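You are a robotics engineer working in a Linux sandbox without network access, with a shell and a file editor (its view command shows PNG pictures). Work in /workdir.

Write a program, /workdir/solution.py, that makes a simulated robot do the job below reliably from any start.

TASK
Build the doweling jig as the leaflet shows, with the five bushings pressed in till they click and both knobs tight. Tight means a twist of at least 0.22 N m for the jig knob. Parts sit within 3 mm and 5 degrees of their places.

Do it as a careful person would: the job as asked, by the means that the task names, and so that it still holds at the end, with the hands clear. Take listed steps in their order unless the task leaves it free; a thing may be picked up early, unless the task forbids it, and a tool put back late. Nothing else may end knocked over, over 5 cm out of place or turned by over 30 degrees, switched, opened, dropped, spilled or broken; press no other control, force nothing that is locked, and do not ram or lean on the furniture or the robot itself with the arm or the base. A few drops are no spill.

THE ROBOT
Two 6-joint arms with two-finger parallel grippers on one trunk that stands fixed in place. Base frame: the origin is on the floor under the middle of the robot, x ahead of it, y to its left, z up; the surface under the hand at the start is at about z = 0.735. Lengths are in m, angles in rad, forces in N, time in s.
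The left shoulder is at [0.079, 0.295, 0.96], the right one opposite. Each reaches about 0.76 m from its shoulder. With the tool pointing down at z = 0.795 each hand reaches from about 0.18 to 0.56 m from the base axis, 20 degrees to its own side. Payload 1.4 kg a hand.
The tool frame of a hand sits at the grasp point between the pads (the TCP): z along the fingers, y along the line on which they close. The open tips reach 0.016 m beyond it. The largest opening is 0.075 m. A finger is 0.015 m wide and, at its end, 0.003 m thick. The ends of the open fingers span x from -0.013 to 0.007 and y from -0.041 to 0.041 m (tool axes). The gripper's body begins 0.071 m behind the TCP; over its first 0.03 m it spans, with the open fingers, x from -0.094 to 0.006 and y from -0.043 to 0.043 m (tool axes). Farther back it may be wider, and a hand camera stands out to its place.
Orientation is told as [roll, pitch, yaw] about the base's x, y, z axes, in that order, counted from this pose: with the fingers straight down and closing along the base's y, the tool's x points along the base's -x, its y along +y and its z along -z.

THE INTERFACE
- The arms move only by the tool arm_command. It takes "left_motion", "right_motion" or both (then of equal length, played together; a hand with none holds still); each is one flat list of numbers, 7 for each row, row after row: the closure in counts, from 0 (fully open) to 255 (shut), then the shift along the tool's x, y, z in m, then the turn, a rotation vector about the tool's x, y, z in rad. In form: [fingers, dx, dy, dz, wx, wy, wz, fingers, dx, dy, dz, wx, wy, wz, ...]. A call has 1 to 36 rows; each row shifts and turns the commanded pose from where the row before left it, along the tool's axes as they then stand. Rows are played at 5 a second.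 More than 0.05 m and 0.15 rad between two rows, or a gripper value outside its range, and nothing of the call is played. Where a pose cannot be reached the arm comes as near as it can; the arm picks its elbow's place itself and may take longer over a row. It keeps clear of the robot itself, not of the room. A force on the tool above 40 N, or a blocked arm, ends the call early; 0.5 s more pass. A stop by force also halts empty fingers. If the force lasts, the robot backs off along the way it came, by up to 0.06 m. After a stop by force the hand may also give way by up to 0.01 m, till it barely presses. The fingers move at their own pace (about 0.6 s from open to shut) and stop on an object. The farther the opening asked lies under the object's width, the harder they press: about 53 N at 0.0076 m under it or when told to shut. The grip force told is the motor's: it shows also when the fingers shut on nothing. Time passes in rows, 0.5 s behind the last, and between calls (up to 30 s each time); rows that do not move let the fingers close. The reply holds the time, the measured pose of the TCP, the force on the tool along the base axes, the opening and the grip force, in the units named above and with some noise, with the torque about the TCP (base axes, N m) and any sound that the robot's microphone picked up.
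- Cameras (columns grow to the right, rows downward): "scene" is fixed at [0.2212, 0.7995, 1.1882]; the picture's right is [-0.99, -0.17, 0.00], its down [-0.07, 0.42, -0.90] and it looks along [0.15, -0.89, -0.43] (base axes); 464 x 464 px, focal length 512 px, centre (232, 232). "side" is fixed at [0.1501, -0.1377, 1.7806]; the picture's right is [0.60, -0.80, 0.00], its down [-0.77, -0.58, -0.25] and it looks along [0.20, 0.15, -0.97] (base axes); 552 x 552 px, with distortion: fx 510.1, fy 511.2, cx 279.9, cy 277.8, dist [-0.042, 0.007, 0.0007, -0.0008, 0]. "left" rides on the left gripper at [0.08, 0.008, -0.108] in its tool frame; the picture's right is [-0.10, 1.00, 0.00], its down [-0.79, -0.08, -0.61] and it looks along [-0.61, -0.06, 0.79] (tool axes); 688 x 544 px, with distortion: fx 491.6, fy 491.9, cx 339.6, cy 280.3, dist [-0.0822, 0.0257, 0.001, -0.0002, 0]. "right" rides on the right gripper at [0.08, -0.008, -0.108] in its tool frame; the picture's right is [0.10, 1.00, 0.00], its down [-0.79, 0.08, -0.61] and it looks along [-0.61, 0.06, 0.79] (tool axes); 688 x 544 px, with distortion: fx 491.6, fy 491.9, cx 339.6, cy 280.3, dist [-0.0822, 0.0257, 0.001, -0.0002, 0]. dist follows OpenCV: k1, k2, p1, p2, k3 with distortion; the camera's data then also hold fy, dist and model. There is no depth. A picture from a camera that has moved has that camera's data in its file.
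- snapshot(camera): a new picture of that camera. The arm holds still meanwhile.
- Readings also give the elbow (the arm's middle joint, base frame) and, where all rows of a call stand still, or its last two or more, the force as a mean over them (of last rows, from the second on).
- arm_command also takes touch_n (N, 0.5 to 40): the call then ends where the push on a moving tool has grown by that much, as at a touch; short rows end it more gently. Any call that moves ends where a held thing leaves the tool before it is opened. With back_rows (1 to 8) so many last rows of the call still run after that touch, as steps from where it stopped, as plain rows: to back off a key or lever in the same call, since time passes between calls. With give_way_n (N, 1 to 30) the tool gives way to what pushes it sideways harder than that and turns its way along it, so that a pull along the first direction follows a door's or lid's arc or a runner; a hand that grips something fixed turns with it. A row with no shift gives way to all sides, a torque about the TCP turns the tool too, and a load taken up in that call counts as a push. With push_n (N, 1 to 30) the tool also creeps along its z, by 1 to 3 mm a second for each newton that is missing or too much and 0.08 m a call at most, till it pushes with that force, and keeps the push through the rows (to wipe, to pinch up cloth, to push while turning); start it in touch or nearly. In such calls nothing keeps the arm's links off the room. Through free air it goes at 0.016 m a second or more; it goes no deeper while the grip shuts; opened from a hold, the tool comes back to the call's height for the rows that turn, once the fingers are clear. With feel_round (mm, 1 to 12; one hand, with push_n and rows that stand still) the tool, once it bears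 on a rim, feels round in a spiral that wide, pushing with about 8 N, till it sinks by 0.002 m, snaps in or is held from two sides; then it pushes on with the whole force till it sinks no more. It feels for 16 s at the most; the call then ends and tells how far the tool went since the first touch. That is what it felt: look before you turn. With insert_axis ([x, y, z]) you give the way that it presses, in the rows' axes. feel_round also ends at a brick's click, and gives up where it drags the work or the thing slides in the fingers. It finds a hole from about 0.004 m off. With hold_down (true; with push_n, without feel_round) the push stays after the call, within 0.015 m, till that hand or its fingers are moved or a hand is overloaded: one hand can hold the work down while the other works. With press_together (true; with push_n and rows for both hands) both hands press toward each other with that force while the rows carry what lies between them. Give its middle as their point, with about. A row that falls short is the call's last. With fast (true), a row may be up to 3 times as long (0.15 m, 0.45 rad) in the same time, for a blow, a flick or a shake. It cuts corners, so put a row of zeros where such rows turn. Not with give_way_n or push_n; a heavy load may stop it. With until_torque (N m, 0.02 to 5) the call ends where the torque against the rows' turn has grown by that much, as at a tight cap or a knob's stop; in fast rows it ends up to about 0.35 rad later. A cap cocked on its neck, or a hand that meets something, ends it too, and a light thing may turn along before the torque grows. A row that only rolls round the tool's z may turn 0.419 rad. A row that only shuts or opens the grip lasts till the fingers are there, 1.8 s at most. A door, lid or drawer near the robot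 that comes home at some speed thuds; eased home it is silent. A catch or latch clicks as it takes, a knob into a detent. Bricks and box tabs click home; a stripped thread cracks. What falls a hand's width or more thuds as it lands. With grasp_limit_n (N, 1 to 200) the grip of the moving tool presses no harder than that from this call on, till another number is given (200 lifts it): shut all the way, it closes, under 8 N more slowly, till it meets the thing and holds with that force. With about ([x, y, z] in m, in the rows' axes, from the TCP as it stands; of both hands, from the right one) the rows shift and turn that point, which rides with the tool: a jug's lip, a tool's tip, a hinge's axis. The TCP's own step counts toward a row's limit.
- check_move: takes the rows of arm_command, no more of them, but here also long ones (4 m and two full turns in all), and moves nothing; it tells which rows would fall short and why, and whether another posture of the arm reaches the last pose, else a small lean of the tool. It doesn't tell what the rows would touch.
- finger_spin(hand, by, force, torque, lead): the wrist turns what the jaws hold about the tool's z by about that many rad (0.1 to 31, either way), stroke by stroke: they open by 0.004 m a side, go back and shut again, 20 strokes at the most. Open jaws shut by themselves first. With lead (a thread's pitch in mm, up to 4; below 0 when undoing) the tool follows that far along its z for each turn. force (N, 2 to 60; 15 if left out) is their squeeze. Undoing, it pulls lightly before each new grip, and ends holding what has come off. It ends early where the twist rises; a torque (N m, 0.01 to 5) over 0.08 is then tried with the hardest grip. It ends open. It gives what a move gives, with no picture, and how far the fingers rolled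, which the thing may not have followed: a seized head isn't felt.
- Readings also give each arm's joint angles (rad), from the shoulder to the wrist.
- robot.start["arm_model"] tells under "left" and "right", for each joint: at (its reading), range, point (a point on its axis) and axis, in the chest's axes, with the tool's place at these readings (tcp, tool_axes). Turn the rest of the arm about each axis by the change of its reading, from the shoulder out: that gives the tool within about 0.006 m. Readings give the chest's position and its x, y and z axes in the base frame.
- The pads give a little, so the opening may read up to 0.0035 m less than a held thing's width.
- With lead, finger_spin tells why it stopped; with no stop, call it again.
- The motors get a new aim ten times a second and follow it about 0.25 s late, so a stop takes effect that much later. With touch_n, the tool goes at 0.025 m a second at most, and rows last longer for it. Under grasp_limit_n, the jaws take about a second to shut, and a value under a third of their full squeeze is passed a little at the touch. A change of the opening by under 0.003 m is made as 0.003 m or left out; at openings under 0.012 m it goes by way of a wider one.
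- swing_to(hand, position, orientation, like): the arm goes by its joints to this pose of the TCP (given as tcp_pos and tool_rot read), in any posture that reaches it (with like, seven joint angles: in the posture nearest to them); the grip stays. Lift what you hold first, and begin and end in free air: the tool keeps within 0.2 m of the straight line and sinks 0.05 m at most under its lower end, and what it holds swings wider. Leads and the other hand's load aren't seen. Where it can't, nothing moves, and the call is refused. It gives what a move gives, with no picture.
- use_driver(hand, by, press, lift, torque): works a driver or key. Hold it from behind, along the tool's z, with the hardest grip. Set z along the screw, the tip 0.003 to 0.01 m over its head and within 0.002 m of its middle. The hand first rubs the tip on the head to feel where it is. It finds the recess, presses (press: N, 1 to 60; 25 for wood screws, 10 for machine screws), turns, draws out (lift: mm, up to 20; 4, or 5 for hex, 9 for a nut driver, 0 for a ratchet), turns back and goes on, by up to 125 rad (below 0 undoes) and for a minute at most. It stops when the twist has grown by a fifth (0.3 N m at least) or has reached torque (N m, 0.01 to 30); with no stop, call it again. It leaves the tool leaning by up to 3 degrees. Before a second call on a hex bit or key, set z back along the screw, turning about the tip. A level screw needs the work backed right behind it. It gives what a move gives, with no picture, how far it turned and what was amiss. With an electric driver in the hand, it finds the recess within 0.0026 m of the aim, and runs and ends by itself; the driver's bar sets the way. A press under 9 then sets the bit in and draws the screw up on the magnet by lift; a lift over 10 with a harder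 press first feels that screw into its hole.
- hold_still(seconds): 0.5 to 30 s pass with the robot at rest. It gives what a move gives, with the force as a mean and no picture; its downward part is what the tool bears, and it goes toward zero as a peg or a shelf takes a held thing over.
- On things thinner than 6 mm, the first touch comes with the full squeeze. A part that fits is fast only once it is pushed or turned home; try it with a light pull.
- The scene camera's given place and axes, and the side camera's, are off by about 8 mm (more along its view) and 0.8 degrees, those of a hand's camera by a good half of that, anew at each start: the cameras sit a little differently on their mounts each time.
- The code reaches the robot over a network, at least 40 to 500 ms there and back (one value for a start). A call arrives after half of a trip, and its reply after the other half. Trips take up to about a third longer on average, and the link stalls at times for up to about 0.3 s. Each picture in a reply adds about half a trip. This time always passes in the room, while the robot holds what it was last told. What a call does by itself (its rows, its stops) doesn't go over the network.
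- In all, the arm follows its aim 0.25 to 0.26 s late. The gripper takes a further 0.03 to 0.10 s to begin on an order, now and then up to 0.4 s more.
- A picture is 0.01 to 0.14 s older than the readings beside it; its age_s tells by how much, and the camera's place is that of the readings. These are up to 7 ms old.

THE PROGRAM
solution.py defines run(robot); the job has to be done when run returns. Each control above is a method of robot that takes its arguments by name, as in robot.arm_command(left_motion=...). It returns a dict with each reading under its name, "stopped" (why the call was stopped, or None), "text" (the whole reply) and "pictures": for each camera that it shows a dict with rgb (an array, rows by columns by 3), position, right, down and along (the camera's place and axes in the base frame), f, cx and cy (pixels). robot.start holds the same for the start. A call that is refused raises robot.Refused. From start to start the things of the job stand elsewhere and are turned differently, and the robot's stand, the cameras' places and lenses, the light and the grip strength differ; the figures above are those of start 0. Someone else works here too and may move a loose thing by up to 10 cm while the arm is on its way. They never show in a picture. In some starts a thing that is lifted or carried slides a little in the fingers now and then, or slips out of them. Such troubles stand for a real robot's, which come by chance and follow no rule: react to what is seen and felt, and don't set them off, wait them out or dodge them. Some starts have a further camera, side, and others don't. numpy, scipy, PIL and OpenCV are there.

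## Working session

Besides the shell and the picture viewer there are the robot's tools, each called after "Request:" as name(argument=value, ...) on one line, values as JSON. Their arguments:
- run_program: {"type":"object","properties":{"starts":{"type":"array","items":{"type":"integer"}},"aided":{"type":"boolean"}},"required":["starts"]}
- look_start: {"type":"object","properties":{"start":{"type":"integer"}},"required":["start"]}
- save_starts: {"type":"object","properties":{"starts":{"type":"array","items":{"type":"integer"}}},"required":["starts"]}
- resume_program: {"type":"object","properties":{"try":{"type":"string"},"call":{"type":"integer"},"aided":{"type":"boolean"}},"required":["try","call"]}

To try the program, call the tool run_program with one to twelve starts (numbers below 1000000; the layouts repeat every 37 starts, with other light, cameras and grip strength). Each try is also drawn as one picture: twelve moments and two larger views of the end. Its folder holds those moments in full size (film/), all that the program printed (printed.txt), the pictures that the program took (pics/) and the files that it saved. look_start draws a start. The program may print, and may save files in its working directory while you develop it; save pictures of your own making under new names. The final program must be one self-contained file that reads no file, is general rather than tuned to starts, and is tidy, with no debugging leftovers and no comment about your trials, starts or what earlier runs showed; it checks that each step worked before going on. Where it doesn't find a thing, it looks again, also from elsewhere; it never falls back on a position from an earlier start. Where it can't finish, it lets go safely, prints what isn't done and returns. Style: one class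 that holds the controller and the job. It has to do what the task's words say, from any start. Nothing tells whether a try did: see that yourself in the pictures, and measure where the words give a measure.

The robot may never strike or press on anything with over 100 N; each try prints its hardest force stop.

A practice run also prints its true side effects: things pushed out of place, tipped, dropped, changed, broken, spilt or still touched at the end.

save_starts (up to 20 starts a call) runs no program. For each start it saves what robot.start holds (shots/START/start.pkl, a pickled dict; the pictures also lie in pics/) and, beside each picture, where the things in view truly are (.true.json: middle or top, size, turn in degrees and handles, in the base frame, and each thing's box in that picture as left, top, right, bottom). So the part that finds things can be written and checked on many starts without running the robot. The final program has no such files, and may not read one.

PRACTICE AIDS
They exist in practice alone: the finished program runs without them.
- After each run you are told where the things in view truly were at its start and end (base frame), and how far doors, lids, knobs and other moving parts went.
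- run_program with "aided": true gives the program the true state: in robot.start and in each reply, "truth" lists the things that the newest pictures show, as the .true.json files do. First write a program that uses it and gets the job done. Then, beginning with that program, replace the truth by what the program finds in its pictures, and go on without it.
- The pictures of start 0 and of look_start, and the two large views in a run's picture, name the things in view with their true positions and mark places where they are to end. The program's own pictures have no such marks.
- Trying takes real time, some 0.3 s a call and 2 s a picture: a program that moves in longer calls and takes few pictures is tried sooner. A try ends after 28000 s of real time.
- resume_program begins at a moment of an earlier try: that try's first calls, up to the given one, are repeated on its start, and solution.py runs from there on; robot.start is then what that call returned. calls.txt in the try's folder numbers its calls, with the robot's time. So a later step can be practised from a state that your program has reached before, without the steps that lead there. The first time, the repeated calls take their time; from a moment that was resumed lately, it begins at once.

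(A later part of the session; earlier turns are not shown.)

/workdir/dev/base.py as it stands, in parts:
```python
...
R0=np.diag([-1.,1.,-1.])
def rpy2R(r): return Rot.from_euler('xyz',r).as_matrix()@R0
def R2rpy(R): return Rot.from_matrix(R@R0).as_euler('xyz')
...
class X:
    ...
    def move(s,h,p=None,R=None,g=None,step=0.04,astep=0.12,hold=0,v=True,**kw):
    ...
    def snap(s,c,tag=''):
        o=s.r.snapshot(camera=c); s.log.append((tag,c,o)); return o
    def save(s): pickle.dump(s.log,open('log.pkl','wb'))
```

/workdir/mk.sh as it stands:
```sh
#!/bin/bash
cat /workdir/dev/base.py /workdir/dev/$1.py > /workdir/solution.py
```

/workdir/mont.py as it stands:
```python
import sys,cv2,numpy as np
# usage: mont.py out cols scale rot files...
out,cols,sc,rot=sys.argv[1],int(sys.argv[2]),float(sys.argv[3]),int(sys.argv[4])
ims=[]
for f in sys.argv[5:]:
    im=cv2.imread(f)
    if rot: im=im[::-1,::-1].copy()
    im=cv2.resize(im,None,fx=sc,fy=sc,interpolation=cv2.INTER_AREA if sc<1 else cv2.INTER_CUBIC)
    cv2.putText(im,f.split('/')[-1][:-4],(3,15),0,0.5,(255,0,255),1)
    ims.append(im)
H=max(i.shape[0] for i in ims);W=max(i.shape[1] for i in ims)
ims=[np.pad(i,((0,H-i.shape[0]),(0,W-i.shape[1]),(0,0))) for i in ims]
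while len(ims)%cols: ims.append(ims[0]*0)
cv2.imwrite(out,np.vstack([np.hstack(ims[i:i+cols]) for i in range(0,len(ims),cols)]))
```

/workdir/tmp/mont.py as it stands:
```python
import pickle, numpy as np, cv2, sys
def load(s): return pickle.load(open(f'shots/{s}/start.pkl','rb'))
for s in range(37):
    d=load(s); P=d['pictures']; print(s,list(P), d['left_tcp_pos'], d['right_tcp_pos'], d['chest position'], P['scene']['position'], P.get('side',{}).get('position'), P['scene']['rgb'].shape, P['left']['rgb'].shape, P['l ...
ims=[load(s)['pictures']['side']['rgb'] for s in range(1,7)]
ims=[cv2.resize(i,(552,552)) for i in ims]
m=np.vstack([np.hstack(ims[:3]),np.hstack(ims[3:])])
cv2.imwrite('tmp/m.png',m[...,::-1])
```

View /workdir/tmp/m.png

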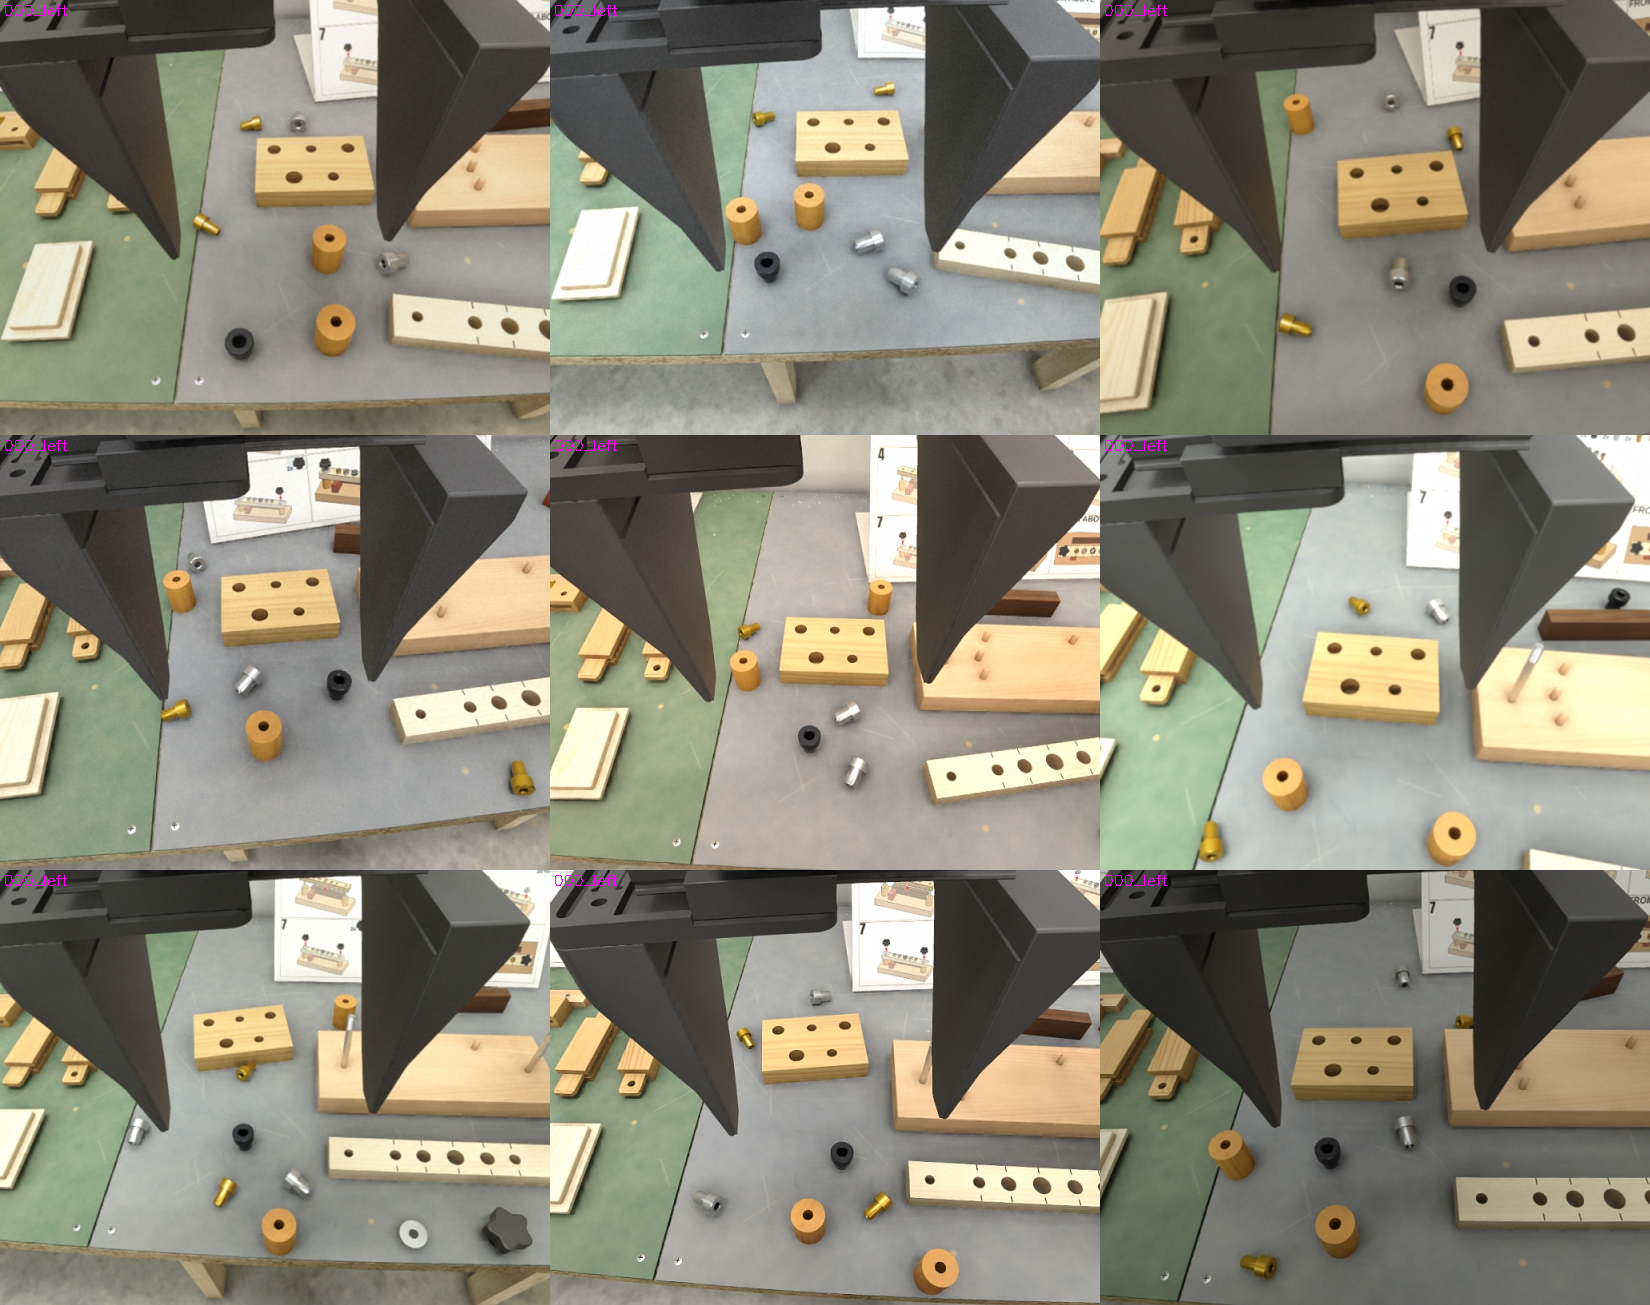

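```bash
cd /workdir; cat >> dev/base.py <<'E'
def Rx(a): c,s=np.cos(a),np.sin(a); return np.array([[1,0,0],[0,c,-s],[0,s,c]])
def Ry(a): c,s=np.cos(a),np.sin(a); return np.array([[c,0,s],[0,1,0],[-s,0,c]])
def Rz(a): c,s=np.cos(a),np.sin(a); return np.array([[c,-s,0],[s,c,0],[0,0,1]])
SG={'left':-1,'right':1}
def q2th(h,q):
    s=SG[h]; return np.array([s*q[0],q[1],q[3]-np.pi/2,q[4]-np.pi/2,-s*(q[5]-np.pi/2),-s*q[6]])
LINK=np.array([[0.02,0,0],[0,0,0.264],[0.245,0,0.06],[0,0,-0.074],[0,0,0],[-0.044,0,-0.1663]])
LO=np.array([-2.5,-1.53589,0.03491-np.pi/2,-1.53589-np.pi/2,-1.53589,-2.05949]); HI=np.array([2.5,2.05949,3.05433-np.pi/2,1.53589-np.pi/2,1.53589,2.05949])
def fk(h,th,all=False):
    p=np.array([0.06,-0.3*SG[h],0.96]); R=np.eye(3); out=[]
    for f,a,l,ax in zip((Rz,Ry,Ry,Ry,Rx,Rz),th,LINK,(2,1,1,1,0,2)):
        R=R@f(a); out.append((p,R[:,ax],R)); p=p+R@l
    return (p,R@R0,out) if all else (p,R@R0)
def ik(h,p,R):
    M=R@R0; w=p-M@LINK[5]-np.array([0.06,-0.3*SG[h],0.96])
    t1=np.arctan2(w[1],w[0]); N=Rz(-t1)@M
    t5=np.arcsin(np.clip(-N[1,2],-1,1)); t234=np.arctan2(N[0,2],N[2,2]); t6=np.arctan2(N[1,0],N[1,1])
    v=Rz(-t1)@w-LINK[0]-Ry(t234)@LINK[3]; d=np.hypot(v[0],v[2]); a,b=0.264,np.hypot(0.245,0.06)
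    c=(d*d-a*a-b*b)/(2*a*b)
    if abs(c)>1: return None
    bend=np.arccos(c); t3=bend-np.arctan2(0.245,0.06)
    t2=np.arctan2(v[0],v[2])-np.arctan2(b*np.sin(bend),a+b*np.cos(bend))
    return np.array([t1,t2,t3,t234-t2-t3,t5,t6])
def margin(h,p,R):
    th=ik(h,np.array(p,float),R)
    if th is None: return -1
    return min((th-LO).min(),(HI-th).min(),th[2]+np.arctan2(0.245,0.06)-0.25)
E
cat > tmp/t.py <<'E'
import sys; sys.path.insert(0,'dev')
from base import *
for s in (0,1,5):
    d=pickle.load(open(f'shots/{s}/start.pkl','rb'))
    for h in('left','right'):
        th=q2th(h,d[h+'_joint angles']); p,R=fk(h,th); print(p-d[h+'_tcp_pos'],R2rpy(R)-d[h+'_tool_rot'],ik(h,p,R)-th)
for z in (0.75,0.8,0.86,0.95,1.05):
    for pitch in (0.3,0,-0.3,-0.6,-0.9):
        xs=[x for x in np.arange(0.1,0.9,0.005) if margin('right',[x,-0.3,z],rpy2R([0,pitch,0]))>0.0]
        print(z,pitch,(round(min(xs),3),round(max(xs),3)) if xs else None,end=' | ')
    print()
E
python3 tmp/t.py
```

```text
[0.0002 0.0002 0.0002] [-0.0007 -0.0027 -0.    ] [-0. -0.  0. -0. -0.  0.]
[ 0.0002 -0.     -0.0001] [ 0.0002 -0.0005  0.001 ] [ 0. -0.  0.  0.  0. -0.]
[-0.0006  0.0002 -0.0001] [0.0009 0.0005 0.    ] [-0. -0. -0.  0.  0.  0.]
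[0.0003 0.0006 0.0003] [ 0.0006 -0.0022  0.    ] [-0. -0.  0. -0.  0.  0.]
[ 0.0003  0.0001 -0.0003] [-0.0005 -0.0004  0.    ] [ 0. -0.  0.  0.  0. -0.]
[-0.0001 -0.0001  0.0004] [-0.001   0.0004 -0.001 ] [ 0.  0. -0.  0.  0.  0.]
0.75 0.3 (np.float64(0.1), np.float64(0.475)) | 0.75 0 (np.float64(0.12), np.float64(0.545)) | 0.75 -0.3 (np.float64(0.19), np.float64(0.62)) | 0.75 -0.6 (np.float64(0.265), np.float64(0.69)) | 0.75 -0.9 (np.float64(0.325), np.float64(0.75)) | 
0.8 0.3 (np.float64(0.1), np.float64(0.465)) | 0.8 0 (np.float64(0.1), np.float64(0.54)) | 0.8 -0.3 (np.float64(0.13), np.float64(0.61)) | 0.8 -0.6 (np.float64(0.24), np.float64(0.685)) | 0.8 -0.9 (np.float64(0.325), np.float64(0.75)) | 
0.86 0.3 (np.float64(0.1), np.float64(0.44)) | 0.86 0 (np.float64(0.1), np.float64(0.525)) | 0.86 -0.3 (np.float64(0.1), np.float64(0.6)) | 0.86 -0.6 (np.float64(0.145), np.float64(0.675)) | 0.86 -0.9 (np.float64(0.22), np.float64(0.745)) | 
0.95 0.3 (np.float64(0.1), np.float64(0.345)) | 0.95 0 (np.float64(0.1), np.float64(0.475)) | 0.95 -0.3 (np.float64(0.1), np.float64(0.565)) | 0.95 -0.6 (np.float64(0.12), np.float64(0.645)) | 0.95 -0.9 (np.float64(0.17), np.float64(0.72)) | 
1.05 0.3 None | 1.05 0 None | 1.05 -0.3 (np.float64(0.175), np.float64(0.485)) | 1.05 -0.6 (np.float64(0.13), np.float64(0.58)) | 1.05 -0.9 (np.float64(0.165), np.float64(0.67)) | 
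```

```bash
cd /workdir; cat >> dev/base.py <<'E'
def snap2(s,h,tag=''):
    o=s.r.snapshot(camera=h); P=o['pictures'][h]
    s.log.append(dict(tag=tag,hand=h,pic=P,q=s.last[h+'_joint angles'],p=s.last[h+'_tcp_pos'],rpy=s.last[h+'_tool_rot'],cmd=s.cmd[h],w=s.last[h+'_gripper_width'],F=s.last[h+'_force'],T=s.last[h+'_torque'],truth=o.get('truth')))
    return P
X.snap=snap2
E
cat > dev/e2.py <<'E'
def run(robot):
    x=X(robot); rng=np.random.default_rng(1)
    T={}
    for t in robot.start['truth']: T.setdefault(t['name'],[]).append(t)
    bed=np.array(T['jig bed'][0]['centre']); bed[2]=0.76
    x.move('left',[0.22,0.48,0.98],[0,0,0.3],g=0)
    for h in('right','left'):
        n=0
        while n<(26 if h=='right' else 16):
            R=rpy2R([0,0,0]); yaw=rng.uniform(-1.3,1.3)+(0.4 if h=='right' else -0.7)
            R=Rz(yaw)@Ry(rng.uniform(-0.5,0.3))@Rx(rng.uniform(-0.3,0.3))@R0
            d=rng.uniform(0.28,0.42)
            cam=R@np.array([0.08,0,-0.108]); a=R@np.array([-np.sin(0.45),0,np.cos(0.45)])
            p=bed-a*d-cam
            if p[2]<0.89 or p[0]>0.47 or p[0]<0.2 or margin(h,p,R)<0.08: continue
            x.move(h,p,R,g=240,hold=2); x.snap(h,'bed'); n+=1
        if h=='right':
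            for name in ('jig knob','jig stop','thick jig washer','guide bar'):
                c=np.array(T[name][0]['centre'])
                for yaw,pitch in ((0,0.25),(0.5,-0.3)):
                    R=Rz(yaw)@Ry(pitch)@R0
                    x.move(h,[*x.cmd[h][0][:2],0.92]); x.move(h,[c[0],c[1],0.92],R,g=0); x.move(h,[c[0],c[1],0.80],R,hold=2); x.snap(h,name)
            x.move(h,[*x.cmd[h][0][:2],0.95]); x.move(h,[0.22,-0.48,0.98],[0,0,-0.3],g=0)
        else:
            for name,i in (('small drill bushing',1),('medium drill bushing',0),('medium drill bushing',1),('large drill bushing',0),('turned spacer',1),('bushing holder',0)):
                c=np.array(T[name][i]['centre'])
                for yaw,pitch in ((0,0.15),(-0.8,-0.4)):
                    R=Rz(yaw)@Ry(pitch)@R0
                    x.move(h,[*x.cmd[h][0][:2],0.92]); x.move(h,[c[0],c[1],0.92],R,g=0); x.move(h,[c[0],c[1],0.805],R,hold=2); x.snap(h,name)
    x.save()
E
./mk.sh e2
```

```text
(no output)
```

Request:
run_program(starts=[6,43], aided=true)

```text
start 6: the program ran to its end; ended at 246 s after 167 calls; force stops 0; side effects: none; picture: runs/005_start6/film.png
truly, at the start (base frame, m): jig bed middle [0.382, -0.14, 0.79], turned -96.0 degrees; jig fence middle [0.512, -0.124, 0.751], turned -85.0 degrees; jig stop middle [0.448, -0.433, 0.749], turned 121.0 degrees; guide bar middle [0.247, -0.149, 0.745], turned -95.0 degrees; turned spacer middle [0.486, 0.013, 0.755], turned -91.0 degrees; thick jig washer middle [0.179, -0.42, 0.739], turned -55.0 degrees; turned spacer middle [0.335, 0.181, 0.755], turned 52.0 degrees; thick jig washer middle [0.183, -0.295, 0.739], turned -103.0 degrees; small drill bushing middle [0.543, 0.07, 0.743], turned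 -41.0 degrees; medium drill bushing middle [0.414, 0.223, 0.744], turned 132.0 degrees; large drill bushing middle [0.328, 0.11, 0.748], turned -45.0 degrees; medium drill bushing middle [0.26, 0.098, 0.744], turned 79.0 degrees; small drill bushing middle [0.495, 0.189, 0.743], turned 22.0 degrees; jig knob middle [0.367, -0.395, 0.748], turned 87.0 degrees; jig knob middle [0.253, -0.408, 0.748], turned -129.0 degrees; bushing holder middle [0.437, 0.112, 0.748], turned -96.0 degrees
truly, at the end (base frame, m): jig bed middle [0.382, -0.14, 0.79], turned -96.0 degrees; jig fence middle [0.512, -0.124, 0.751], turned -85.0 degrees; jig stop middle [0.448, -0.433, 0.749], turned 121.0 degrees; guide bar middle [0.247, -0.149, 0.745], turned -95.0 degrees; turned spacer middle [0.486, 0.013, 0.755], turned -91.0 degrees; thick jig washer middle [0.179, -0.42, 0.739], turned -55.0 degrees; turned spacer middle [0.335, 0.181, 0.755], turned 52.0 degrees; thick jig washer middle [0.183, -0.295, 0.739], turned -103.0 degrees; small drill bushing middle [0.543, 0.07, 0.743], turned -41.0 degrees; medium drill bushing middle [0.414, 0.223, 0.744], turned 132.0 degrees; large drill bushing middle [0.328, 0.11, 0.748], turned -45.0 degrees; medium drill bushing middle [0.288, 0.028, 0.744], turned 13.0 degrees; small drill bushing middle [0.495, 0.189, 0.743], turned 22.0 degrees; jig knob middle [0.367, -0.395, 0.748], turned 87.0 degrees; jig knob middle [0.253, -0.408, 0.748], turned -129.0 degrees; bushing holder middle [0.437, 0.112, 0.748], turned -96.0 degrees
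0.01, -0.01, -0.02] w 0.075 0.1 stop None pics []
t=218.0 left pos [0.2532 0.1404 0.9793] err [-74.8  30.4  59.3] rerr [ -6.01  -7.12 -35.24] F [-0.7, -0.1, -1.4] T [-0.02, 0.02, 0.02] w 0.075 0.1 stop None pics []
t=220.5 left pos [0.259  0.1401 0.9832] err [-69.   30.1  63.2] rerr [ -5.38  -7.51 -35.16] F [1.0, -1.7, 1.1] T [0.04, -0.01, 0.06] w 0.075 0.0 stop None pics []
t=222.2 left pos [0.2737 0.126  0.871 ] err [-54.3  16.   66. ] rerr [ -5.85  -8.04 -35.19] F [0.1, 0.0, -0.1] T [0.04, 0.01, 0.03] w 0.075 0.0 stop None pics []
t=223.7 left pos [0.2594 0.1402 0.9783] err [-68.6  30.2  58.3] rerr [ -5.59  -7.36 -35.37] F [0.2, 0.6, -1.8] T [-0.04, -0.03, -0.02] w 0.075 0.0 stop None pics []
t=226.2 left pos [0.305  0.1919 0.9802] err [-30.   10.9  60.2] rerr [ -6.29  -7.87 -35.65] F [-2.3, 1.4, -0.9] T [-0.02, 0.0, -0.01] w 0.075 0.1 stop None pics []
t=227.9 left pos [0.3184 0.1758 0.8672] err [-16.6  -5.2  62.2] rerr [ -6.35  -8.17 -35.25] F [0.7, 0.8, 0.5] T [-0.03, 0.0, -0.01] w 0.075 0.0 stop None pics []
t=229.5 left pos [0.3081 0.1926 0.9739] err [-26.9  11.6  53.9] rerr [ -6.12  -7.08 -35.34] F [-0.4, 0.0, -1.4] T [-0.02, -0.03, -0.02] w 0.075 0.2 stop None pics []
t=232.0 left pos [0.306  0.1934 0.979 ] err [-29.   12.4  59. ] rerr [ -5.19  -7.21 -35.05] F [1.1, -0.3, 0.6] T [0.03, 0.06, 0.07] w 0.075 0.0 stop None pics []
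t=233.7 left pos [0.3198 0.1792 0.8679] err [-15.2  -1.8  62.9] rerr [ -5.81  -8.13 -35.2 ] F [-0.2, -0.4, 2.1] T [-0.01, 0.02, 0.0] w 0.075 0.1 stop None pics []
t=235.3 left pos [0.3066 0.193  0.9756] err [-28.4  12.   55.6] rerr [ -5.47  -7.16 -35.12] F [-1.2, -1.2, -2.3] T [-0.01, 0.01, 0.02] w 0.075 0.0 stop None pics []
t=237.8 left pos [0.3481 0.0806 0.9992] err [-88.9 -31.4  79.2] rerr [ -6.32  -8.42 -35.38] F [-2.7, 2.8, -1.3] T [-0.03, -0.07, 0.0] w 0.075 0.1 stop None pics []
t=239.4 left pos [0.357  0.0639 0.8905] err [-80.  -48.1  85.5] rerr [ -6.14  -7.87 -35.37] F [-0.7, -0.6, 0.9] T [0.0, 0.0, -0.02] w 0.075 0.0 stop None pics []
t=241.2 left pos [0.3507 0.0784 0.9928] err [-86.3 -33.6  72.8] rerr [ -5.92  -7.69 -35.61] F [3.4, -2.1, 1.6] T [-0.02, 0.01, -0.06] w 0.075 0.1 stop None pics []
t=243.7 left pos [0.3486 0.0792 0.9945] err [-88.4 -32.8  74.5] rerr [ -5.28  -7.58 -35.  ] F [3.4, -1.5, 1.6] T [0.01, 0.05, 0.04] w 0.075 0.1 stop None pics []
t=245.4 left pos [0.3607 0.064  0.8863] err [-76.3 -48.   81.3] rerr [ -5.65  -8.33 -35.18] F [0.0, 0.1, 0.7] T [0.01, 0.02, 0.04] w 0.075 0.0 stop None pics []

start 43: the program ran to its end; ended at 223 s after 167 calls; force stops 0; side effects: none; picture: runs/005_start43/film.png
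truly, at the start (base frame, m): jig bed middle [0.382, -0.14, 0.79], turned -97.0 degrees; jig fence middle [0.512, -0.125, 0.751], turned -85.0 degrees; jig stop middle [0.447, -0.433, 0.749], turned 121.0 degrees; guide bar middle [0.247, -0.149, 0.745], turned -95.0 degrees; turned spacer middle [0.486, 0.013, 0.755], turned -91.0 degrees; thick jig washer middle [0.179, -0.42, 0.739], turned -55.0 degrees; turned spacer middle [0.335, 0.181, 0.755], turned 52.0 degrees; thick jig washer middle [0.183, -0.295, 0.739], turned -103.0 degrees; small drill bushing middle [0.543, 0.069, 0.743], turned -41.0 degrees; medium drill bushing middle [0.415, 0.223, 0.744], turned 132.0 degrees; large drill bushing middle [0.328, 0.109, 0.748], turned -45.0 degrees; medium drill bushing middle [0.26, 0.098, 0.744], turned 79.0 degrees; small drill bushing middle [0.495, 0.189, 0.743], turned 22.0 degrees; jig knob middle [0.367, -0.396, 0.748], turned 87.0 degrees; jig knob middle [0.253, -0.408, 0.748], turned -129.0 degrees; bushing holder middle [0.437, 0.111, 0.748], turned -96.0 degrees
truly, at the end (base frame, m): jig bed middle [0.382, -0.14, 0.79], turned -97.0 degrees; jig fence middle [0.512, -0.125, 0.751], turned -85.0 degrees; jig stop middle [0.447, -0.433, 0.749], turned 121.0 degrees; guide bar middle [0.247, -0.149, 0.745], turned -95.0 degrees; turned spacer middle [0.486, 0.013, 0.755], turned -91.0 degrees; thick jig washer middle [0.179, -0.42, 0.739], turned -55.0 degrees; turned spacer middle [0.335, 0.181, 0.755], turned 52.0 degrees; thick jig washer middle [0.183, -0.295, 0.739], turned -103.0 degrees; small drill bushing middle [0.543, 0.069, 0.743], turned -41.0 degrees; medium drill bushing middle [0.415, 0.223, 0.744], turned 132.0 degrees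; large drill bushing middle [0.328, 0.109, 0.748], turned -45.0 degrees; medium drill bushing middle [0.26, 0.098, 0.744], turned 79.0 degrees; small drill bushing middle [0.495, 0.189, 0.743], turned 22.0 degrees; jig knob middle [0.367, -0.396, 0.748], turned 87.0 degrees; jig knob middle [0.253, -0.408, 0.748], turned -129.0 degrees; bushing holder middle [0.437, 0.111, 0.748], turned -96.0 degrees
0 stop None pics []
t=197.5 left pos [0.2868 0.1424 0.8854] err [-41.2  33.4 -34.6] rerr [ -8.8  -10.64 -60.32] F [-1.9, 0.3, -0.8] T [-0.01, -0.02, 0.0] w 0.0748 0.1 stop None pics []
t=200.1 left pos [0.2908 0.1425 0.8891] err [-37.2  33.5 -30.9] rerr [ -8.26 -10.93 -60.13] F [-1.8, -0.8, -0.9] T [0.03, -0.03, 0.05] w 0.0748 0.0 stop None pics []
t=201.7 left pos [0.3022 0.1168 0.7807] err [-25.8   7.8 -24.3] rerr [ -8.8  -11.77 -60.2 ] F [0.8, 0.3, 0.9] T [-0.03, 0.01, 0.01] w 0.0748 0.1 stop None pics []
t=203.0 left pos [0.2881 0.1441 0.8853] err [-39.9  35.1 -34.7] rerr [ -8.46 -10.49 -60.25] F [-1.3, -0.6, -2.2] T [0.05, -0.02, 0.04] w 0.0748 0.1 stop None pics []
t=205.3 left pos [0.3549 0.17   0.8894] err [ 19.9 -11.  -30.6] rerr [ -8.9  -11.42 -60.66] F [-2.4, 1.3, -1.3] T [-0.06, -0.01, -0.05] w 0.0748 0.1 stop None pics []
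t=206.9 left pos [0.3675 0.1454 0.7793] err [ 32.5 -35.6 -25.7] rerr [ -9.11 -11.64 -60.25] F [-0.7, 1.2, 1.1] T [-0.04, 0.01, -0.01] w 0.0748 0.1 stop None pics []
t=208.2 left pos [0.3539 0.1702 0.8848] err [ 18.9 -10.8 -35.2] rerr [ -9.01 -10.65 -60.25] F [-1.0, -0.8, -1.2] T [-0.05, -0.04, 0.05] w 0.0748 0.0 stop None pics []
t=210.6 left pos [0.3571 0.1714 0.8882] err [ 22.1  -9.6 -31.8] rerr [ -8.51 -11.23 -60.12] F [-1.2, -0.3, 0.1] T [0.03, -0.02, -0.01] w 0.0748 0.1 stop None pics []
t=212.2 left pos [0.3705 0.1431 0.7853] err [ 35.5 -37.9 -19.7] rerr [ -9.75 -12.27 -60.11] F [0.1, -0.7, 4.3] T [0.08, 0.14, 0.01] w 0.0746 0.0 stop None pics []
t=213.5 left pos [0.3555 0.1693 0.8851] err [ 20.5 -11.7 -34.9] rerr [ -9.59 -10.73 -60.22] F [-0.4, -0.6, -1.7] T [-0.02, -0.03, 0.02] w 0.0748 0.0 stop None pics []
t=215.9 left pos [0.3433 0.052  0.916 ] err [-93.7 -59.   -4. ] rerr [ -9.04 -11.48 -60.42] F [-3.6, 3.8, -0.8] T [-0.04, 0.01, -0.02] w 0.0748 0.1 stop None pics []
t=217.4 left pos [0.3547 0.0245 0.8063] err [-82.3 -86.5   1.3] rerr [ -9.22 -11.58 -60.36] F [0.5, -0.5, 0.5] T [-0.03, 0.03, -0.03] w 0.0748 0.0 stop None pics []
t=218.7 left pos [0.3419 0.0498 0.9106] err [-95.1 -61.2  -9.4] rerr [ -8.92 -10.71 -60.32] F [-1.3, 0.5, -1.5] T [-0.03, 0.03, -0.01] w 0.0748 0.1 stop None pics []
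t=221.1 left pos [0.3441 0.0503 0.9133] err [-92.9 -60.7  -6.7] rerr [ -8.53 -10.77 -60.1 ] F [1.0, -0.5, 0.0] T [0.03, -0.01, 0.03] w 0.0748 0.1 stop None pics []
t=222.7 left pos [0.3545 0.0249 0.8054] err [-82.5 -86.1   0.4] rerr [ -9.02 -11.6  -60.24] F [0.3, -0.1, 0.5] T [0.0, -0.03, -0.02] w 0.0748 0.0 stop None pics []
```

```bash
ls /workdir/runs; df -h /workdir
```

```text
003_start6
004_start6
005_start43
005_start6
Filesystem      Size  Used Avail Use% Mounted on
/dev/vda        252G  1.8G   80G   3% /
```

```bash
cd /workdir; cut -c1-150 runs/005_start6/printed.txt | head -75; ls -la --time-style=full-iso runs/005_start*/log.pkl runs/005_start*/solution.py
```

```text
t=2.7 left pos [0.2182 0.4784 0.9805] err [-1.8 -1.6  0.5] rerr [0.1  0.27 0.23] F [-1.6, -1.6, -0.5] T [0.01, 0.01, 0.06] w 0.075 0.0 stop None pics 
t=5.2 right pos [ 0.2814 -0.1741  0.9406] err [-0.902  -4.6345  1.8698] rerr [0.04 0.25 0.3 ] F [-0.7, 0.4, -0.3] T [0.03, 0.05, 0.04] w 0.0039 0.0 st
t=7.7 right pos [ 0.2599 -0.2497  0.9138] err [2.0509 0.0673 2.0564] rerr [-0.12 -0.21  0.01] F [1.6, 0.3, 0.2] T [-0.02, -0.02, 0.0] w 0.0039 0.0 sto
t=11.3 right pos [ 0.3234 -0.0709  0.9213] err [-0.3759 -3.5372 -0.1554] rerr [ 0.02 -0.18  0.22] F [-1.5, -1.3, 0.0] T [0.01, -0.04, 0.02] w 0.0039 0
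t=15.5 right pos [ 0.2954 -0.2871  0.9887] err [ 0.1899 -0.2542 -1.3081] rerr [-0.13  0.32 -0.05] F [0.7, 0.2, -0.1] T [0.02, -0.04, -0.03] w 0.0039 0
t=18.0 right pos [ 0.3865 -0.1822  0.9436] err [-1.2302  1.8421  0.5167] rerr [ 0.28 -0.21 -0.29] F [-2.5, -1.5, -0.2] T [0.02, 0.04, -0.02] w 0.0039 
t=22.9 right pos [ 0.3783 -0.1396  0.9247] err [ 0.3351  0.0148 -1.3277] rerr [-0.13  0.65  0.37] F [1.1, 0.3, 0.4] T [0.0, 0.02, 0.03] w 0.0039 0.1 s
t=25.1 right pos [ 0.3447 -0.0968  0.9068] err [-0.0088 -0.2771 -1.1756] rerr [0.02 0.15 0.4 ] F [1.3, 0.4, -1.0] T [0.02, 0.02, 0.05] w 0.0039 0.1 st
t=30.0 right pos [ 0.3526 -0.2452  0.9884] err [ 0.0617  0.097  -1.5419] rerr [-0.21  0.39 -0.01] F [-0.5, 0.2, -0.8] T [0.02, -0.01, -0.01] w 0.0039 
t=31.9 right pos [ 0.3049 -0.2601  0.9532] err [-0.0969  0.3132  1.9232] rerr [-0.58  0.17  0.2 ] F [1.9, 1.0, 0.7] T [-0.01, 0.0, 0.01] w 0.0039 0.1 
t=34.5 right pos [ 0.3367 -0.1383  0.9731] err [-0.1514 -0.1609  0.9422] rerr [0.22 0.25 0.25] F [-0.9, -0.6, -1.1] T [0.03, 0.0, 0.01] w 0.0039 0.0 s
t=36.8 right pos [ 0.3808 -0.2084  0.8994] err [ 0.5446 -1.5532  1.2939] rerr [-0.17 -0.42 -0.2 ] F [-0.3, 0.3, -0.3] T [-0.05, -0.04, -0.04] w 0.0039
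t=39.5 right pos [ 0.3333 -0.2331  0.9033] err [ 1.5346  0.4377 -1.2441] rerr [-0.41  0.45  0.42] F [1.5, 0.4, 0.0] T [-0.02, 0.05, 0.05] w 0.0039 0.0
t=42.3 right pos [ 0.2935 -0.167   0.9062] err [ 1.2849 -1.0764 -1.4749] rerr [-0.    0.21  0.1 ] F [0.3, -0.3, 0.0] T [0.01, 0.02, 0.05] w 0.0039 0.1
t=44.3 right pos [ 0.2286 -0.1298  0.9024] err [1.0777 2.1888 2.6978] rerr [ 0.34 -0.11  0.11] F [0.0, -0.6, 0.4] T [0.01, 0.02, 0.01] w 0.0039 0.1 st
t=47.3 right pos [ 0.3353 -0.2567  0.9634] err [-3.0478 -1.5174  0.0146] rerr [-0.17 -0.18  0.02] F [-2.0, 0.6, -0.7] T [-0.05, -0.03, 0.0] w 0.0039 0
t=49.4 right pos [ 0.3538 -0.2256  0.9132] err [-0.1822  0.3479  0.7738] rerr [ 0.03  0.64 -0.42] F [0.8, 0.2, -0.1] T [0.03, -0.01, -0.02] w 0.0039 0
t=51.6 right pos [ 0.3692 -0.2311  0.8897] err [-1.3344  0.6439 -1.0943] rerr [-0.33  0.62 -0.2 ] F [1.1, 0.6, 0.0] T [-0.03, 0.03, -0.03] w 0.0039 0.
t=56.4 right pos [ 0.3461 -0.1518  0.9235] err [-0.6444 -0.5376 -0.2186] rerr [-0.24 -0.09  0.41] F [-0.5, -0.2, -0.4] T [-0.05, -0.01, 0.02] w 0.0039
t=58.5 right pos [ 0.2828 -0.1671  0.945 ] err [ 0.1704  0.6738 -1.6409] rerr [-0.21  0.57 -0.1 ] F [0.3, -0.4, 1.0] T [0.06, 0.05, 0.01] w 0.0039 0.1
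t=60.5 right pos [ 0.2862 -0.1252  0.9109] err [-1.73   -0.4064  0.3428] rerr [ 0.01 -0.01  0.3 ] F [-0.8, -1.2, -0.9] T [0.02, -0.03, 0.0] w 0.0039 0
t=62.7 right pos [ 0.261  -0.0965  0.9482] err [ 0.9863 -1.0424 -1.704 ] rerr [-0.38  0.04  0.08] F [0.4, -0.4, 0.3] T [-0.01, -0.01, 0.03] w 0.0039 0
t=65.0 right pos [ 0.3483 -0.0747  0.9118] err [-0.3093  1.1545 -0.2897] rerr [-0.3  -0.03  0.35] F [-1.1, -0.8, -0.8] T [0.01, -0.02, 0.02] w 0.0039 
t=68.8 right pos [ 0.2906 -0.2457  0.9078] err [ 1.5397  1.1692 -1.3981] rerr [-0.35 -0.13 -0.01] F [0.8, 0.6, -0.7] T [0.0, -0.03, -0.05] w 0.0039 0.
t=71.0 right pos [ 0.2305 -0.1946  0.9864] err [ 0.7746  1.754  -2.7037] rerr [ 0.04 -0.12  0.46] F [-0.7, -0.6, -1.1] T [-0.02, 0.01, 0.04] w 0.0039 
t=74.1 right pos [ 0.364  -0.1635  0.9589] err [-0.3617  0.9756  1.2881] rerr [-0.2  -0.2   0.54] F [-1.5, 0.0, -0.3] T [-0.02, -0.02, 0.0] w 0.0039 0
t=77.7 right pos [ 0.2926 -0.2069  0.9477] err [ 0.8872 -0.2189 -1.4199] rerr [-0.16  0.34 -0.37] F [1.3, 0.2, 0.1] T [-0.01, 0.08, -0.02] w 0.0039 0.
t=78.9 right pos [ 0.2907 -0.206   0.9207] err [-1.0128  0.6811  0.7   ] rerr [-0.04 -0.03 -0.12] F [0.9, -0.6, 0.1] T [-0.03, 0.09, 0.01] w 0.0039 0.
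t=81.3 right pos [ 0.3683 -0.3948  0.9226] err [1.3 0.2 2.6] rerr [ 0.22 -0.11  0.46] F [-1.4, 0.4, 0.7] T [0.03, -0.02, 0.02] w 0.075 0.0 stop None p
t=83.0 right pos [ 0.3701 -0.3931  0.8048] err [3.1 1.9 4.8] rerr [-0.17 -0.23  0.16] F [0.6, -0.3, 0.8] T [-0.01, 0.0, 0.01] w 0.075 0.1 stop None pi
t=84.5 right pos [ 0.3685 -0.3968  0.9193] err [ 1.5 -1.8 -0.7] rerr [0.   0.34 0.  ] F [-0.4, 0.1, 0.0] T [-0.04, -0.07, -0.02] w 0.075 0.0 stop None
t=86.5 right pos [ 0.3686 -0.395   0.9199] err [ 1.6  0.  -0.1] rerr [-0.14  0.25  0.06] F [1.9, -0.2, 0.3] T [-0.02, 0.05, -0.06] w 0.075 0.0 stop No
t=88.2 right pos [ 0.3701 -0.3952  0.8051] err [ 3.1 -0.2  5.1] rerr [-0.38 -0.34  0.19] F [-0.8, -0.5, 0.4] T [0.0, 0.02, -0.03] w 0.075 0.0 stop Non
t=89.8 right pos [ 0.3665 -0.3933  0.9161] err [-0.5  1.7 -3.9] rerr [-0.1   0.4   0.09] F [1.0, -2.0, -0.2] T [-0.03, -0.04, 0.04] w 0.075 0.1 stop N
t=91.7 right pos [ 0.4323 -0.4242  0.9212] err [-15.7   8.8   1.2] rerr [ 1.48 -5.84  5.66] F [-5.3, 1.2, -1.8] T [0.02, -0.01, 0.0] w 0.075 0.1 stop 
t=93.3 right pos [ 0.4474 -0.4236  0.8039] err [-0.6  9.4  3.9] rerr [ 1.28 -6.36  5.59] F [-0.5, -1.0, 0.3] T [-0.01, 0.0, 0.04] w 0.075 0.1 stop Non
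t=94.9 right pos [ 0.4352 -0.4249  0.9134] err [-12.8   8.1  -6.6] rerr [ 1.68 -5.42  5.49] F [-2.7, 0.0, -1.5] T [-0.03, -0.03, -0.04] w 0.075 0.0 st
t=97.0 right pos [ 0.4333 -0.4244  0.9176] err [-14.7   8.6  -2.4] rerr [ 1.24 -5.22  5.13] F [1.9, 0.2, 0.8] T [0.02, 0.07, -0.02] w 0.075 0.2 stop N
t=98.7 right pos [ 0.4437 -0.4261  0.8031] err [-4.3  6.9  3.1] rerr [ 0.94 -6.02  5.26] F [0.0, 0.1, 1.0] T [0.01, 0.05, 0.02] w 0.075 0.0 stop None 
t=100.2 right pos [ 0.4283 -0.4257  0.9172] err [-19.7   7.3  -2.8] rerr [ 1.15 -5.28  5.2 ] F [0.8, 0.3, -1.2] T [-0.02, -0.05, -0.03] w 0.075 0.1 st
t=102.3 right pos [ 0.1658 -0.4389  0.8932] err [-13.2 -18.9 -26.8] rerr [ 1.23 -6.48  5.55] F [1.9, -0.7, 0.6] T [0.01, -0.07, -0.03] w 0.075 0.0 sto
t=103.2 right pos [ 0.166  -0.4384  0.8772] err [-13.  -18.4  77.2] rerr [ 1.22 -6.37  5.6 ] F [1.1, -1.0, 0.9] T [0.02, 0.03, 0.0] w 0.075 0.0 stop N
t=104.8 right pos [ 0.1549 -0.4401  0.9906] err [-24.1 -20.1  70.6] rerr [ 1.46 -5.72  5.37] F [0.0, 0.3, 0.1] T [-0.01, -0.05, 0.0] w 0.075 0.1 stop 
t=107.0 right pos [ 0.1548 -0.4417  0.9956] err [-24.2 -21.7  75.6] rerr [ 0.51 -6.03  5.47] F [0.5, 0.8, 0.2] T [-0.03, 0.03, -0.01] w 0.075 0.1 stop
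t=108.6 right pos [ 0.1644 -0.438   0.8814] err [-14.6 -18.   81.4] rerr [ 0.58 -5.92  5.69] F [-0.3, -0.7, 0.6] T [-0.03, -0.02, -0.03] w 0.075 0.2 s
t=110.2 right pos [ 0.1525 -0.4416  0.9957] err [-26.5 -21.6  75.7] rerr [ 1.22 -5.85  5.49] F [1.0, 0.6, -0.9] T [-0.05, 0.03, -0.03] w 0.075 0.0 sto
t=112.3 right pos [ 0.1943 -0.1673  1.0079] err [-52.7 -18.3  87.9] rerr [ 1.25 -5.91  5.48] F [-0.2, -2.5, -1.1] T [0.0, -0.03, 0.0] w 0.075 0.0 stop
t=113.9 right pos [ 0.2096 -0.1604  0.8935] err [-37.4 -11.4  93.5] rerr [ 1.37 -6.19  5.4 ] F [-0.1, -0.3, 0.7] T [-0.03, -0.01, 0.0] w 0.075 0.1 sto
t=115.5 right pos [ 0.1966 -0.1672  1.0073] err [-50.4 -18.2  87.3] rerr [ 0.95 -5.52  5.64] F [-0.4, 0.1, -1.6] T [0.03, -0.05, 0.03] w 0.075 0.1 sto
t=117.8 right pos [ 0.1953 -0.1638  1.0079] err [-51.7 -14.8  87.9] rerr [ 1.27 -5.47  5.2 ] F [1.4, 0.0, 1.3] T [-0.02, 0.06, 0.04] w 0.075 0.0 stop 
t=119.0 right pos [ 0.2076 -0.1598  0.9045] err [-39.4 -10.8 104.5] rerr [ 1.33 -6.25  5.28] F [-0.8, 0.3, 0.4] T [0.0, 0.02, -0.01] w 0.075 0.1 stop 
t=120.8 right pos [ 0.1895 -0.1673  1.0501] err [-57.5 -18.3 100.1] rerr [ 1.27 -5.82  5.63] F [-0.1, -1.2, -1.4] T [0.07, -0.05, -0.01] w 0.075 0.1 s
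t=122.3 right pos [ 0.1911 -0.3026  1.0532] err [-28.9 177.4  73.2] rerr [  0.88 -16.97  32.09] F [-1.0, -0.1, -1.1] T [0.0, -0.05, 0.02] w 0.075 0.1 
t=127.2 left pos [ 0.3656 -0.0483  0.9283] err [1.2231 1.44   2.5161] rerr [-0.15 -0.25  0.52] F [-0.7, 1.1, -1.3] T [0.0, -0.02, 0.03] w 0.0039 0.0 s
t=131.8 left pos [ 0.252  -0.0894  0.9953] err [ 0.1648 -1.3976 -2.2219] rerr [ 0.35 -0.26  0.09] F [0.9, -1.1, 0.3] T [-0.01, 0.0, -0.02] w 0.0039 0.
t=136.3 left pos [ 0.3696 -0.0296  0.906 ] err [-1.1656 -0.9065 -3.0306] rerr [0.38 0.29 0.08] F [0.7, -0.8, 0.8] T [0.0, 0.01, 0.02] w 0.0039 0.0 sto
t=140.9 left pos [ 0.2088 -0.0812  0.9731] err [ 0.6958 -2.062  -2.8507] rerr [ 0.21  0.06 -0.06] F [0.9, -0.1, -0.3] T [-0.03, 0.05, -0.01] w 0.0039 
t=145.5 left pos [0.4064 0.0052 0.9373] err [-3.0267  0.3593  1.7864] rerr [-0.01 -0.29  0.15] F [-3.5, 1.3, -1.8] T [0.05, -0.05, 0.02] w 0.0039 0.0 
t=147.9 left pos [ 0.3788 -0.0487  0.8978] err [-0.3597 -0.737   2.6155] rerr [-0.43 -0.28  0.05] F [-1.4, 1.6, 0.1] T [-0.03, -0.01, 0.03] w 0.0039 0
t=151.4 left pos [ 0.278 -0.094  0.926] err [ 0.6455 -0.577  -2.3775] rerr [ 0.04  0.04 -0.26] F [0.8, -1.6, 0.5] T [0.01, -0.02, 0.01] w 0.0039 0.2 s
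t=153.8 left pos [ 0.3217 -0.1273  0.9158] err [-0.9608 -0.8944  1.6829] rerr [-0.1  -0.35 -0.27] F [0.7, -1.5, -0.1] T [0.03, -0.05, -0.01] w 0.0039 
t=157.3 left pos [ 0.2529 -0.0345  0.9278] err [-1.3091  1.7475 -0.7381] rerr [0.38 0.54 0.44] F [0.9, -1.0, -0.1] T [0.03, 0.03, -0.01] w 0.0039 0.0 
t=159.8 left pos [ 0.2187 -0.1489  0.9198] err [-0.837   5.2637  0.7373] rerr [ 0.03  0.02 -1.56] F [-1.4, 4.3, -1.7] T [-0.04, 0.01, -0.03] w 0.0039 
t=162.2 left pos [ 0.2311 -0.0598  0.9804] err [ 3.0485  0.2432 -1.4892] rerr [ 0.03 -0.26 -1.27] F [0.1, -1.5, 0.4] T [-0.03, -0.01, 0.01] w 0.0039 0
t=164.3 left pos [ 0.3503 -0.0874  0.902 ] err [ 3.5313  0.3516 -2.0911] rerr [ 0.73 -0.12 -1.12] F [-2.5, 2.2, -0.8] T [0.01, 0.0, 0.01] w 0.0039 0.1
t=166.7 left pos [ 0.2252 -0.1194  0.9662] err [ 3.2304  3.3898 -3.7812] rerr [ 0.59  0.35 -1.72] F [0.7, -0.8, 0.4] T [0.01, 0.01, -0.04] w 0.0039 0.
t=169.6 left pos [ 0.3159 -0.0346  0.9416] err [4.3532 0.1829 4.9671] rerr [-0.09 -0.59 -1.26] F [2.0, -2.7, 0.9] T [0.05, 0.01, 0.01] w 0.0039 0.2 st
t=173.0 left pos [ 0.3112 -0.1262  0.961 ] err [2.5331 1.0902 3.2247] rerr [-0.26 -0.32 -1.73] F [-1.5, 0.9, 0.3] T [-0.01, -0.04, -0.04] w 0.0039 0.1
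t=177.6 left pos [ 0.3698 -0.0324  0.9384] err [ 3.8973 -0.2482 -0.2872] rerr [ 0.63  0.22 -1.42] F [2.0, -1.5, 1.0] T [0.05, 0.01, 0.0] w 0.0039 0.0 
t=178.7 left pos [ 0.3687 -0.0323  0.922 ] err [ 2.7973 -0.1482  2.    ] rerr [ 0.53  0.1  -1.51] F [4.2, -3.5, 1.5] T [0.06, 0.01, 0.02] w 0.0039 0.1
t=181.1 left pos [0.4582 0.0917 0.9232] err [-36.8 -97.3   3.2] rerr [ -6.66 -10.63 -35.93] F [0.9, -0.8, 0.0] T [-0.09, -0.12, -0.06] w 0.075 0.1 sto
t=182.8 left pos [0.4589 0.0818 0.8128] err [ -36.1 -107.2    7.8] rerr [ -5.95  -7.87 -35.38] F [1.0, 0.0, 0.3] T [-0.02, 0.02, -0.04] w 0.075 0.0 st
t=184.3 left pos [0.4578 0.0898 0.9194] err [-37.2 -99.2  -0.6] rerr [ -6.43 -10.28 -35.42] F [-3.5, 1.6, -2.0] T [-0.07, -0.16, -0.01] w 0.075 0.0 st
t=186.8 left pos [0.4485 0.0964 0.9196] err [-46.5 -92.6  -0.4] rerr [ -5.42  -7.17 -35.44] F [3.7, -1.6, 0.1] T [0.05, 0.01, 0.02] w 0.075 0.1 stop N
t=188.5 left pos [0.4604 0.0801 0.8123] err [ -34.6 -108.9    7.3] rerr [ -5.87  -8.02 -35.54] F [0.2, 0.2, 0.2] T [0.01, 0.04, -0.01] w 0.075 0.0 sto
-rw-r--r-- 1 agent agent 69813741 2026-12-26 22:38:44.652809663 +0000 runs/005_start43/log.pkl
-rw-r--r-- 1 agent agent     5681 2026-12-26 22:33:50.736885726 +0000 runs/005_start43/solution.py
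-rw-r--r-- 1 agent agent 69813739 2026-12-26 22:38:58.720809031 +0000 runs/005_start6/log.pkl
-rw-r--r-- 1 agent agent     5681 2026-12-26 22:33:50.415244842 +0000 runs/005_start6/solution.py
```

```bash
cd /workdir; cat > tmp/t.py <<'E'
import pickle,cv2,numpy as np
L=pickle.load(open('runs/005_start6/log.pkl','rb'))
L2=pickle.load(open('runs/005_start43/log.pkl','rb'))
ims=[]
for l in [L[26],L[27],L[28],L[50],L[52],L[53],L2[56],L2[57],L2[58]]:
    im=l['pic']['rgb'][::-1,::-1,::-1].copy(); cv2.putText(im,l['tag'],(5,20),0,0.6,(255,0,255)); ims.append(cv2.resize(im,None,fx=0.8,fy=0.8,interpolation=cv2.INTER_AREA))
cv2.imwrite('tmp/m.png',np.vstack([np.hstack(ims[i:i+3]) for i in (0,3,6)]))
E
python3 tmp/t.py; python3 mont.py tmp/a.png 3 1 0 shots/{3,14,25}/pics/000_scene.png
```

```text
(no output)
```

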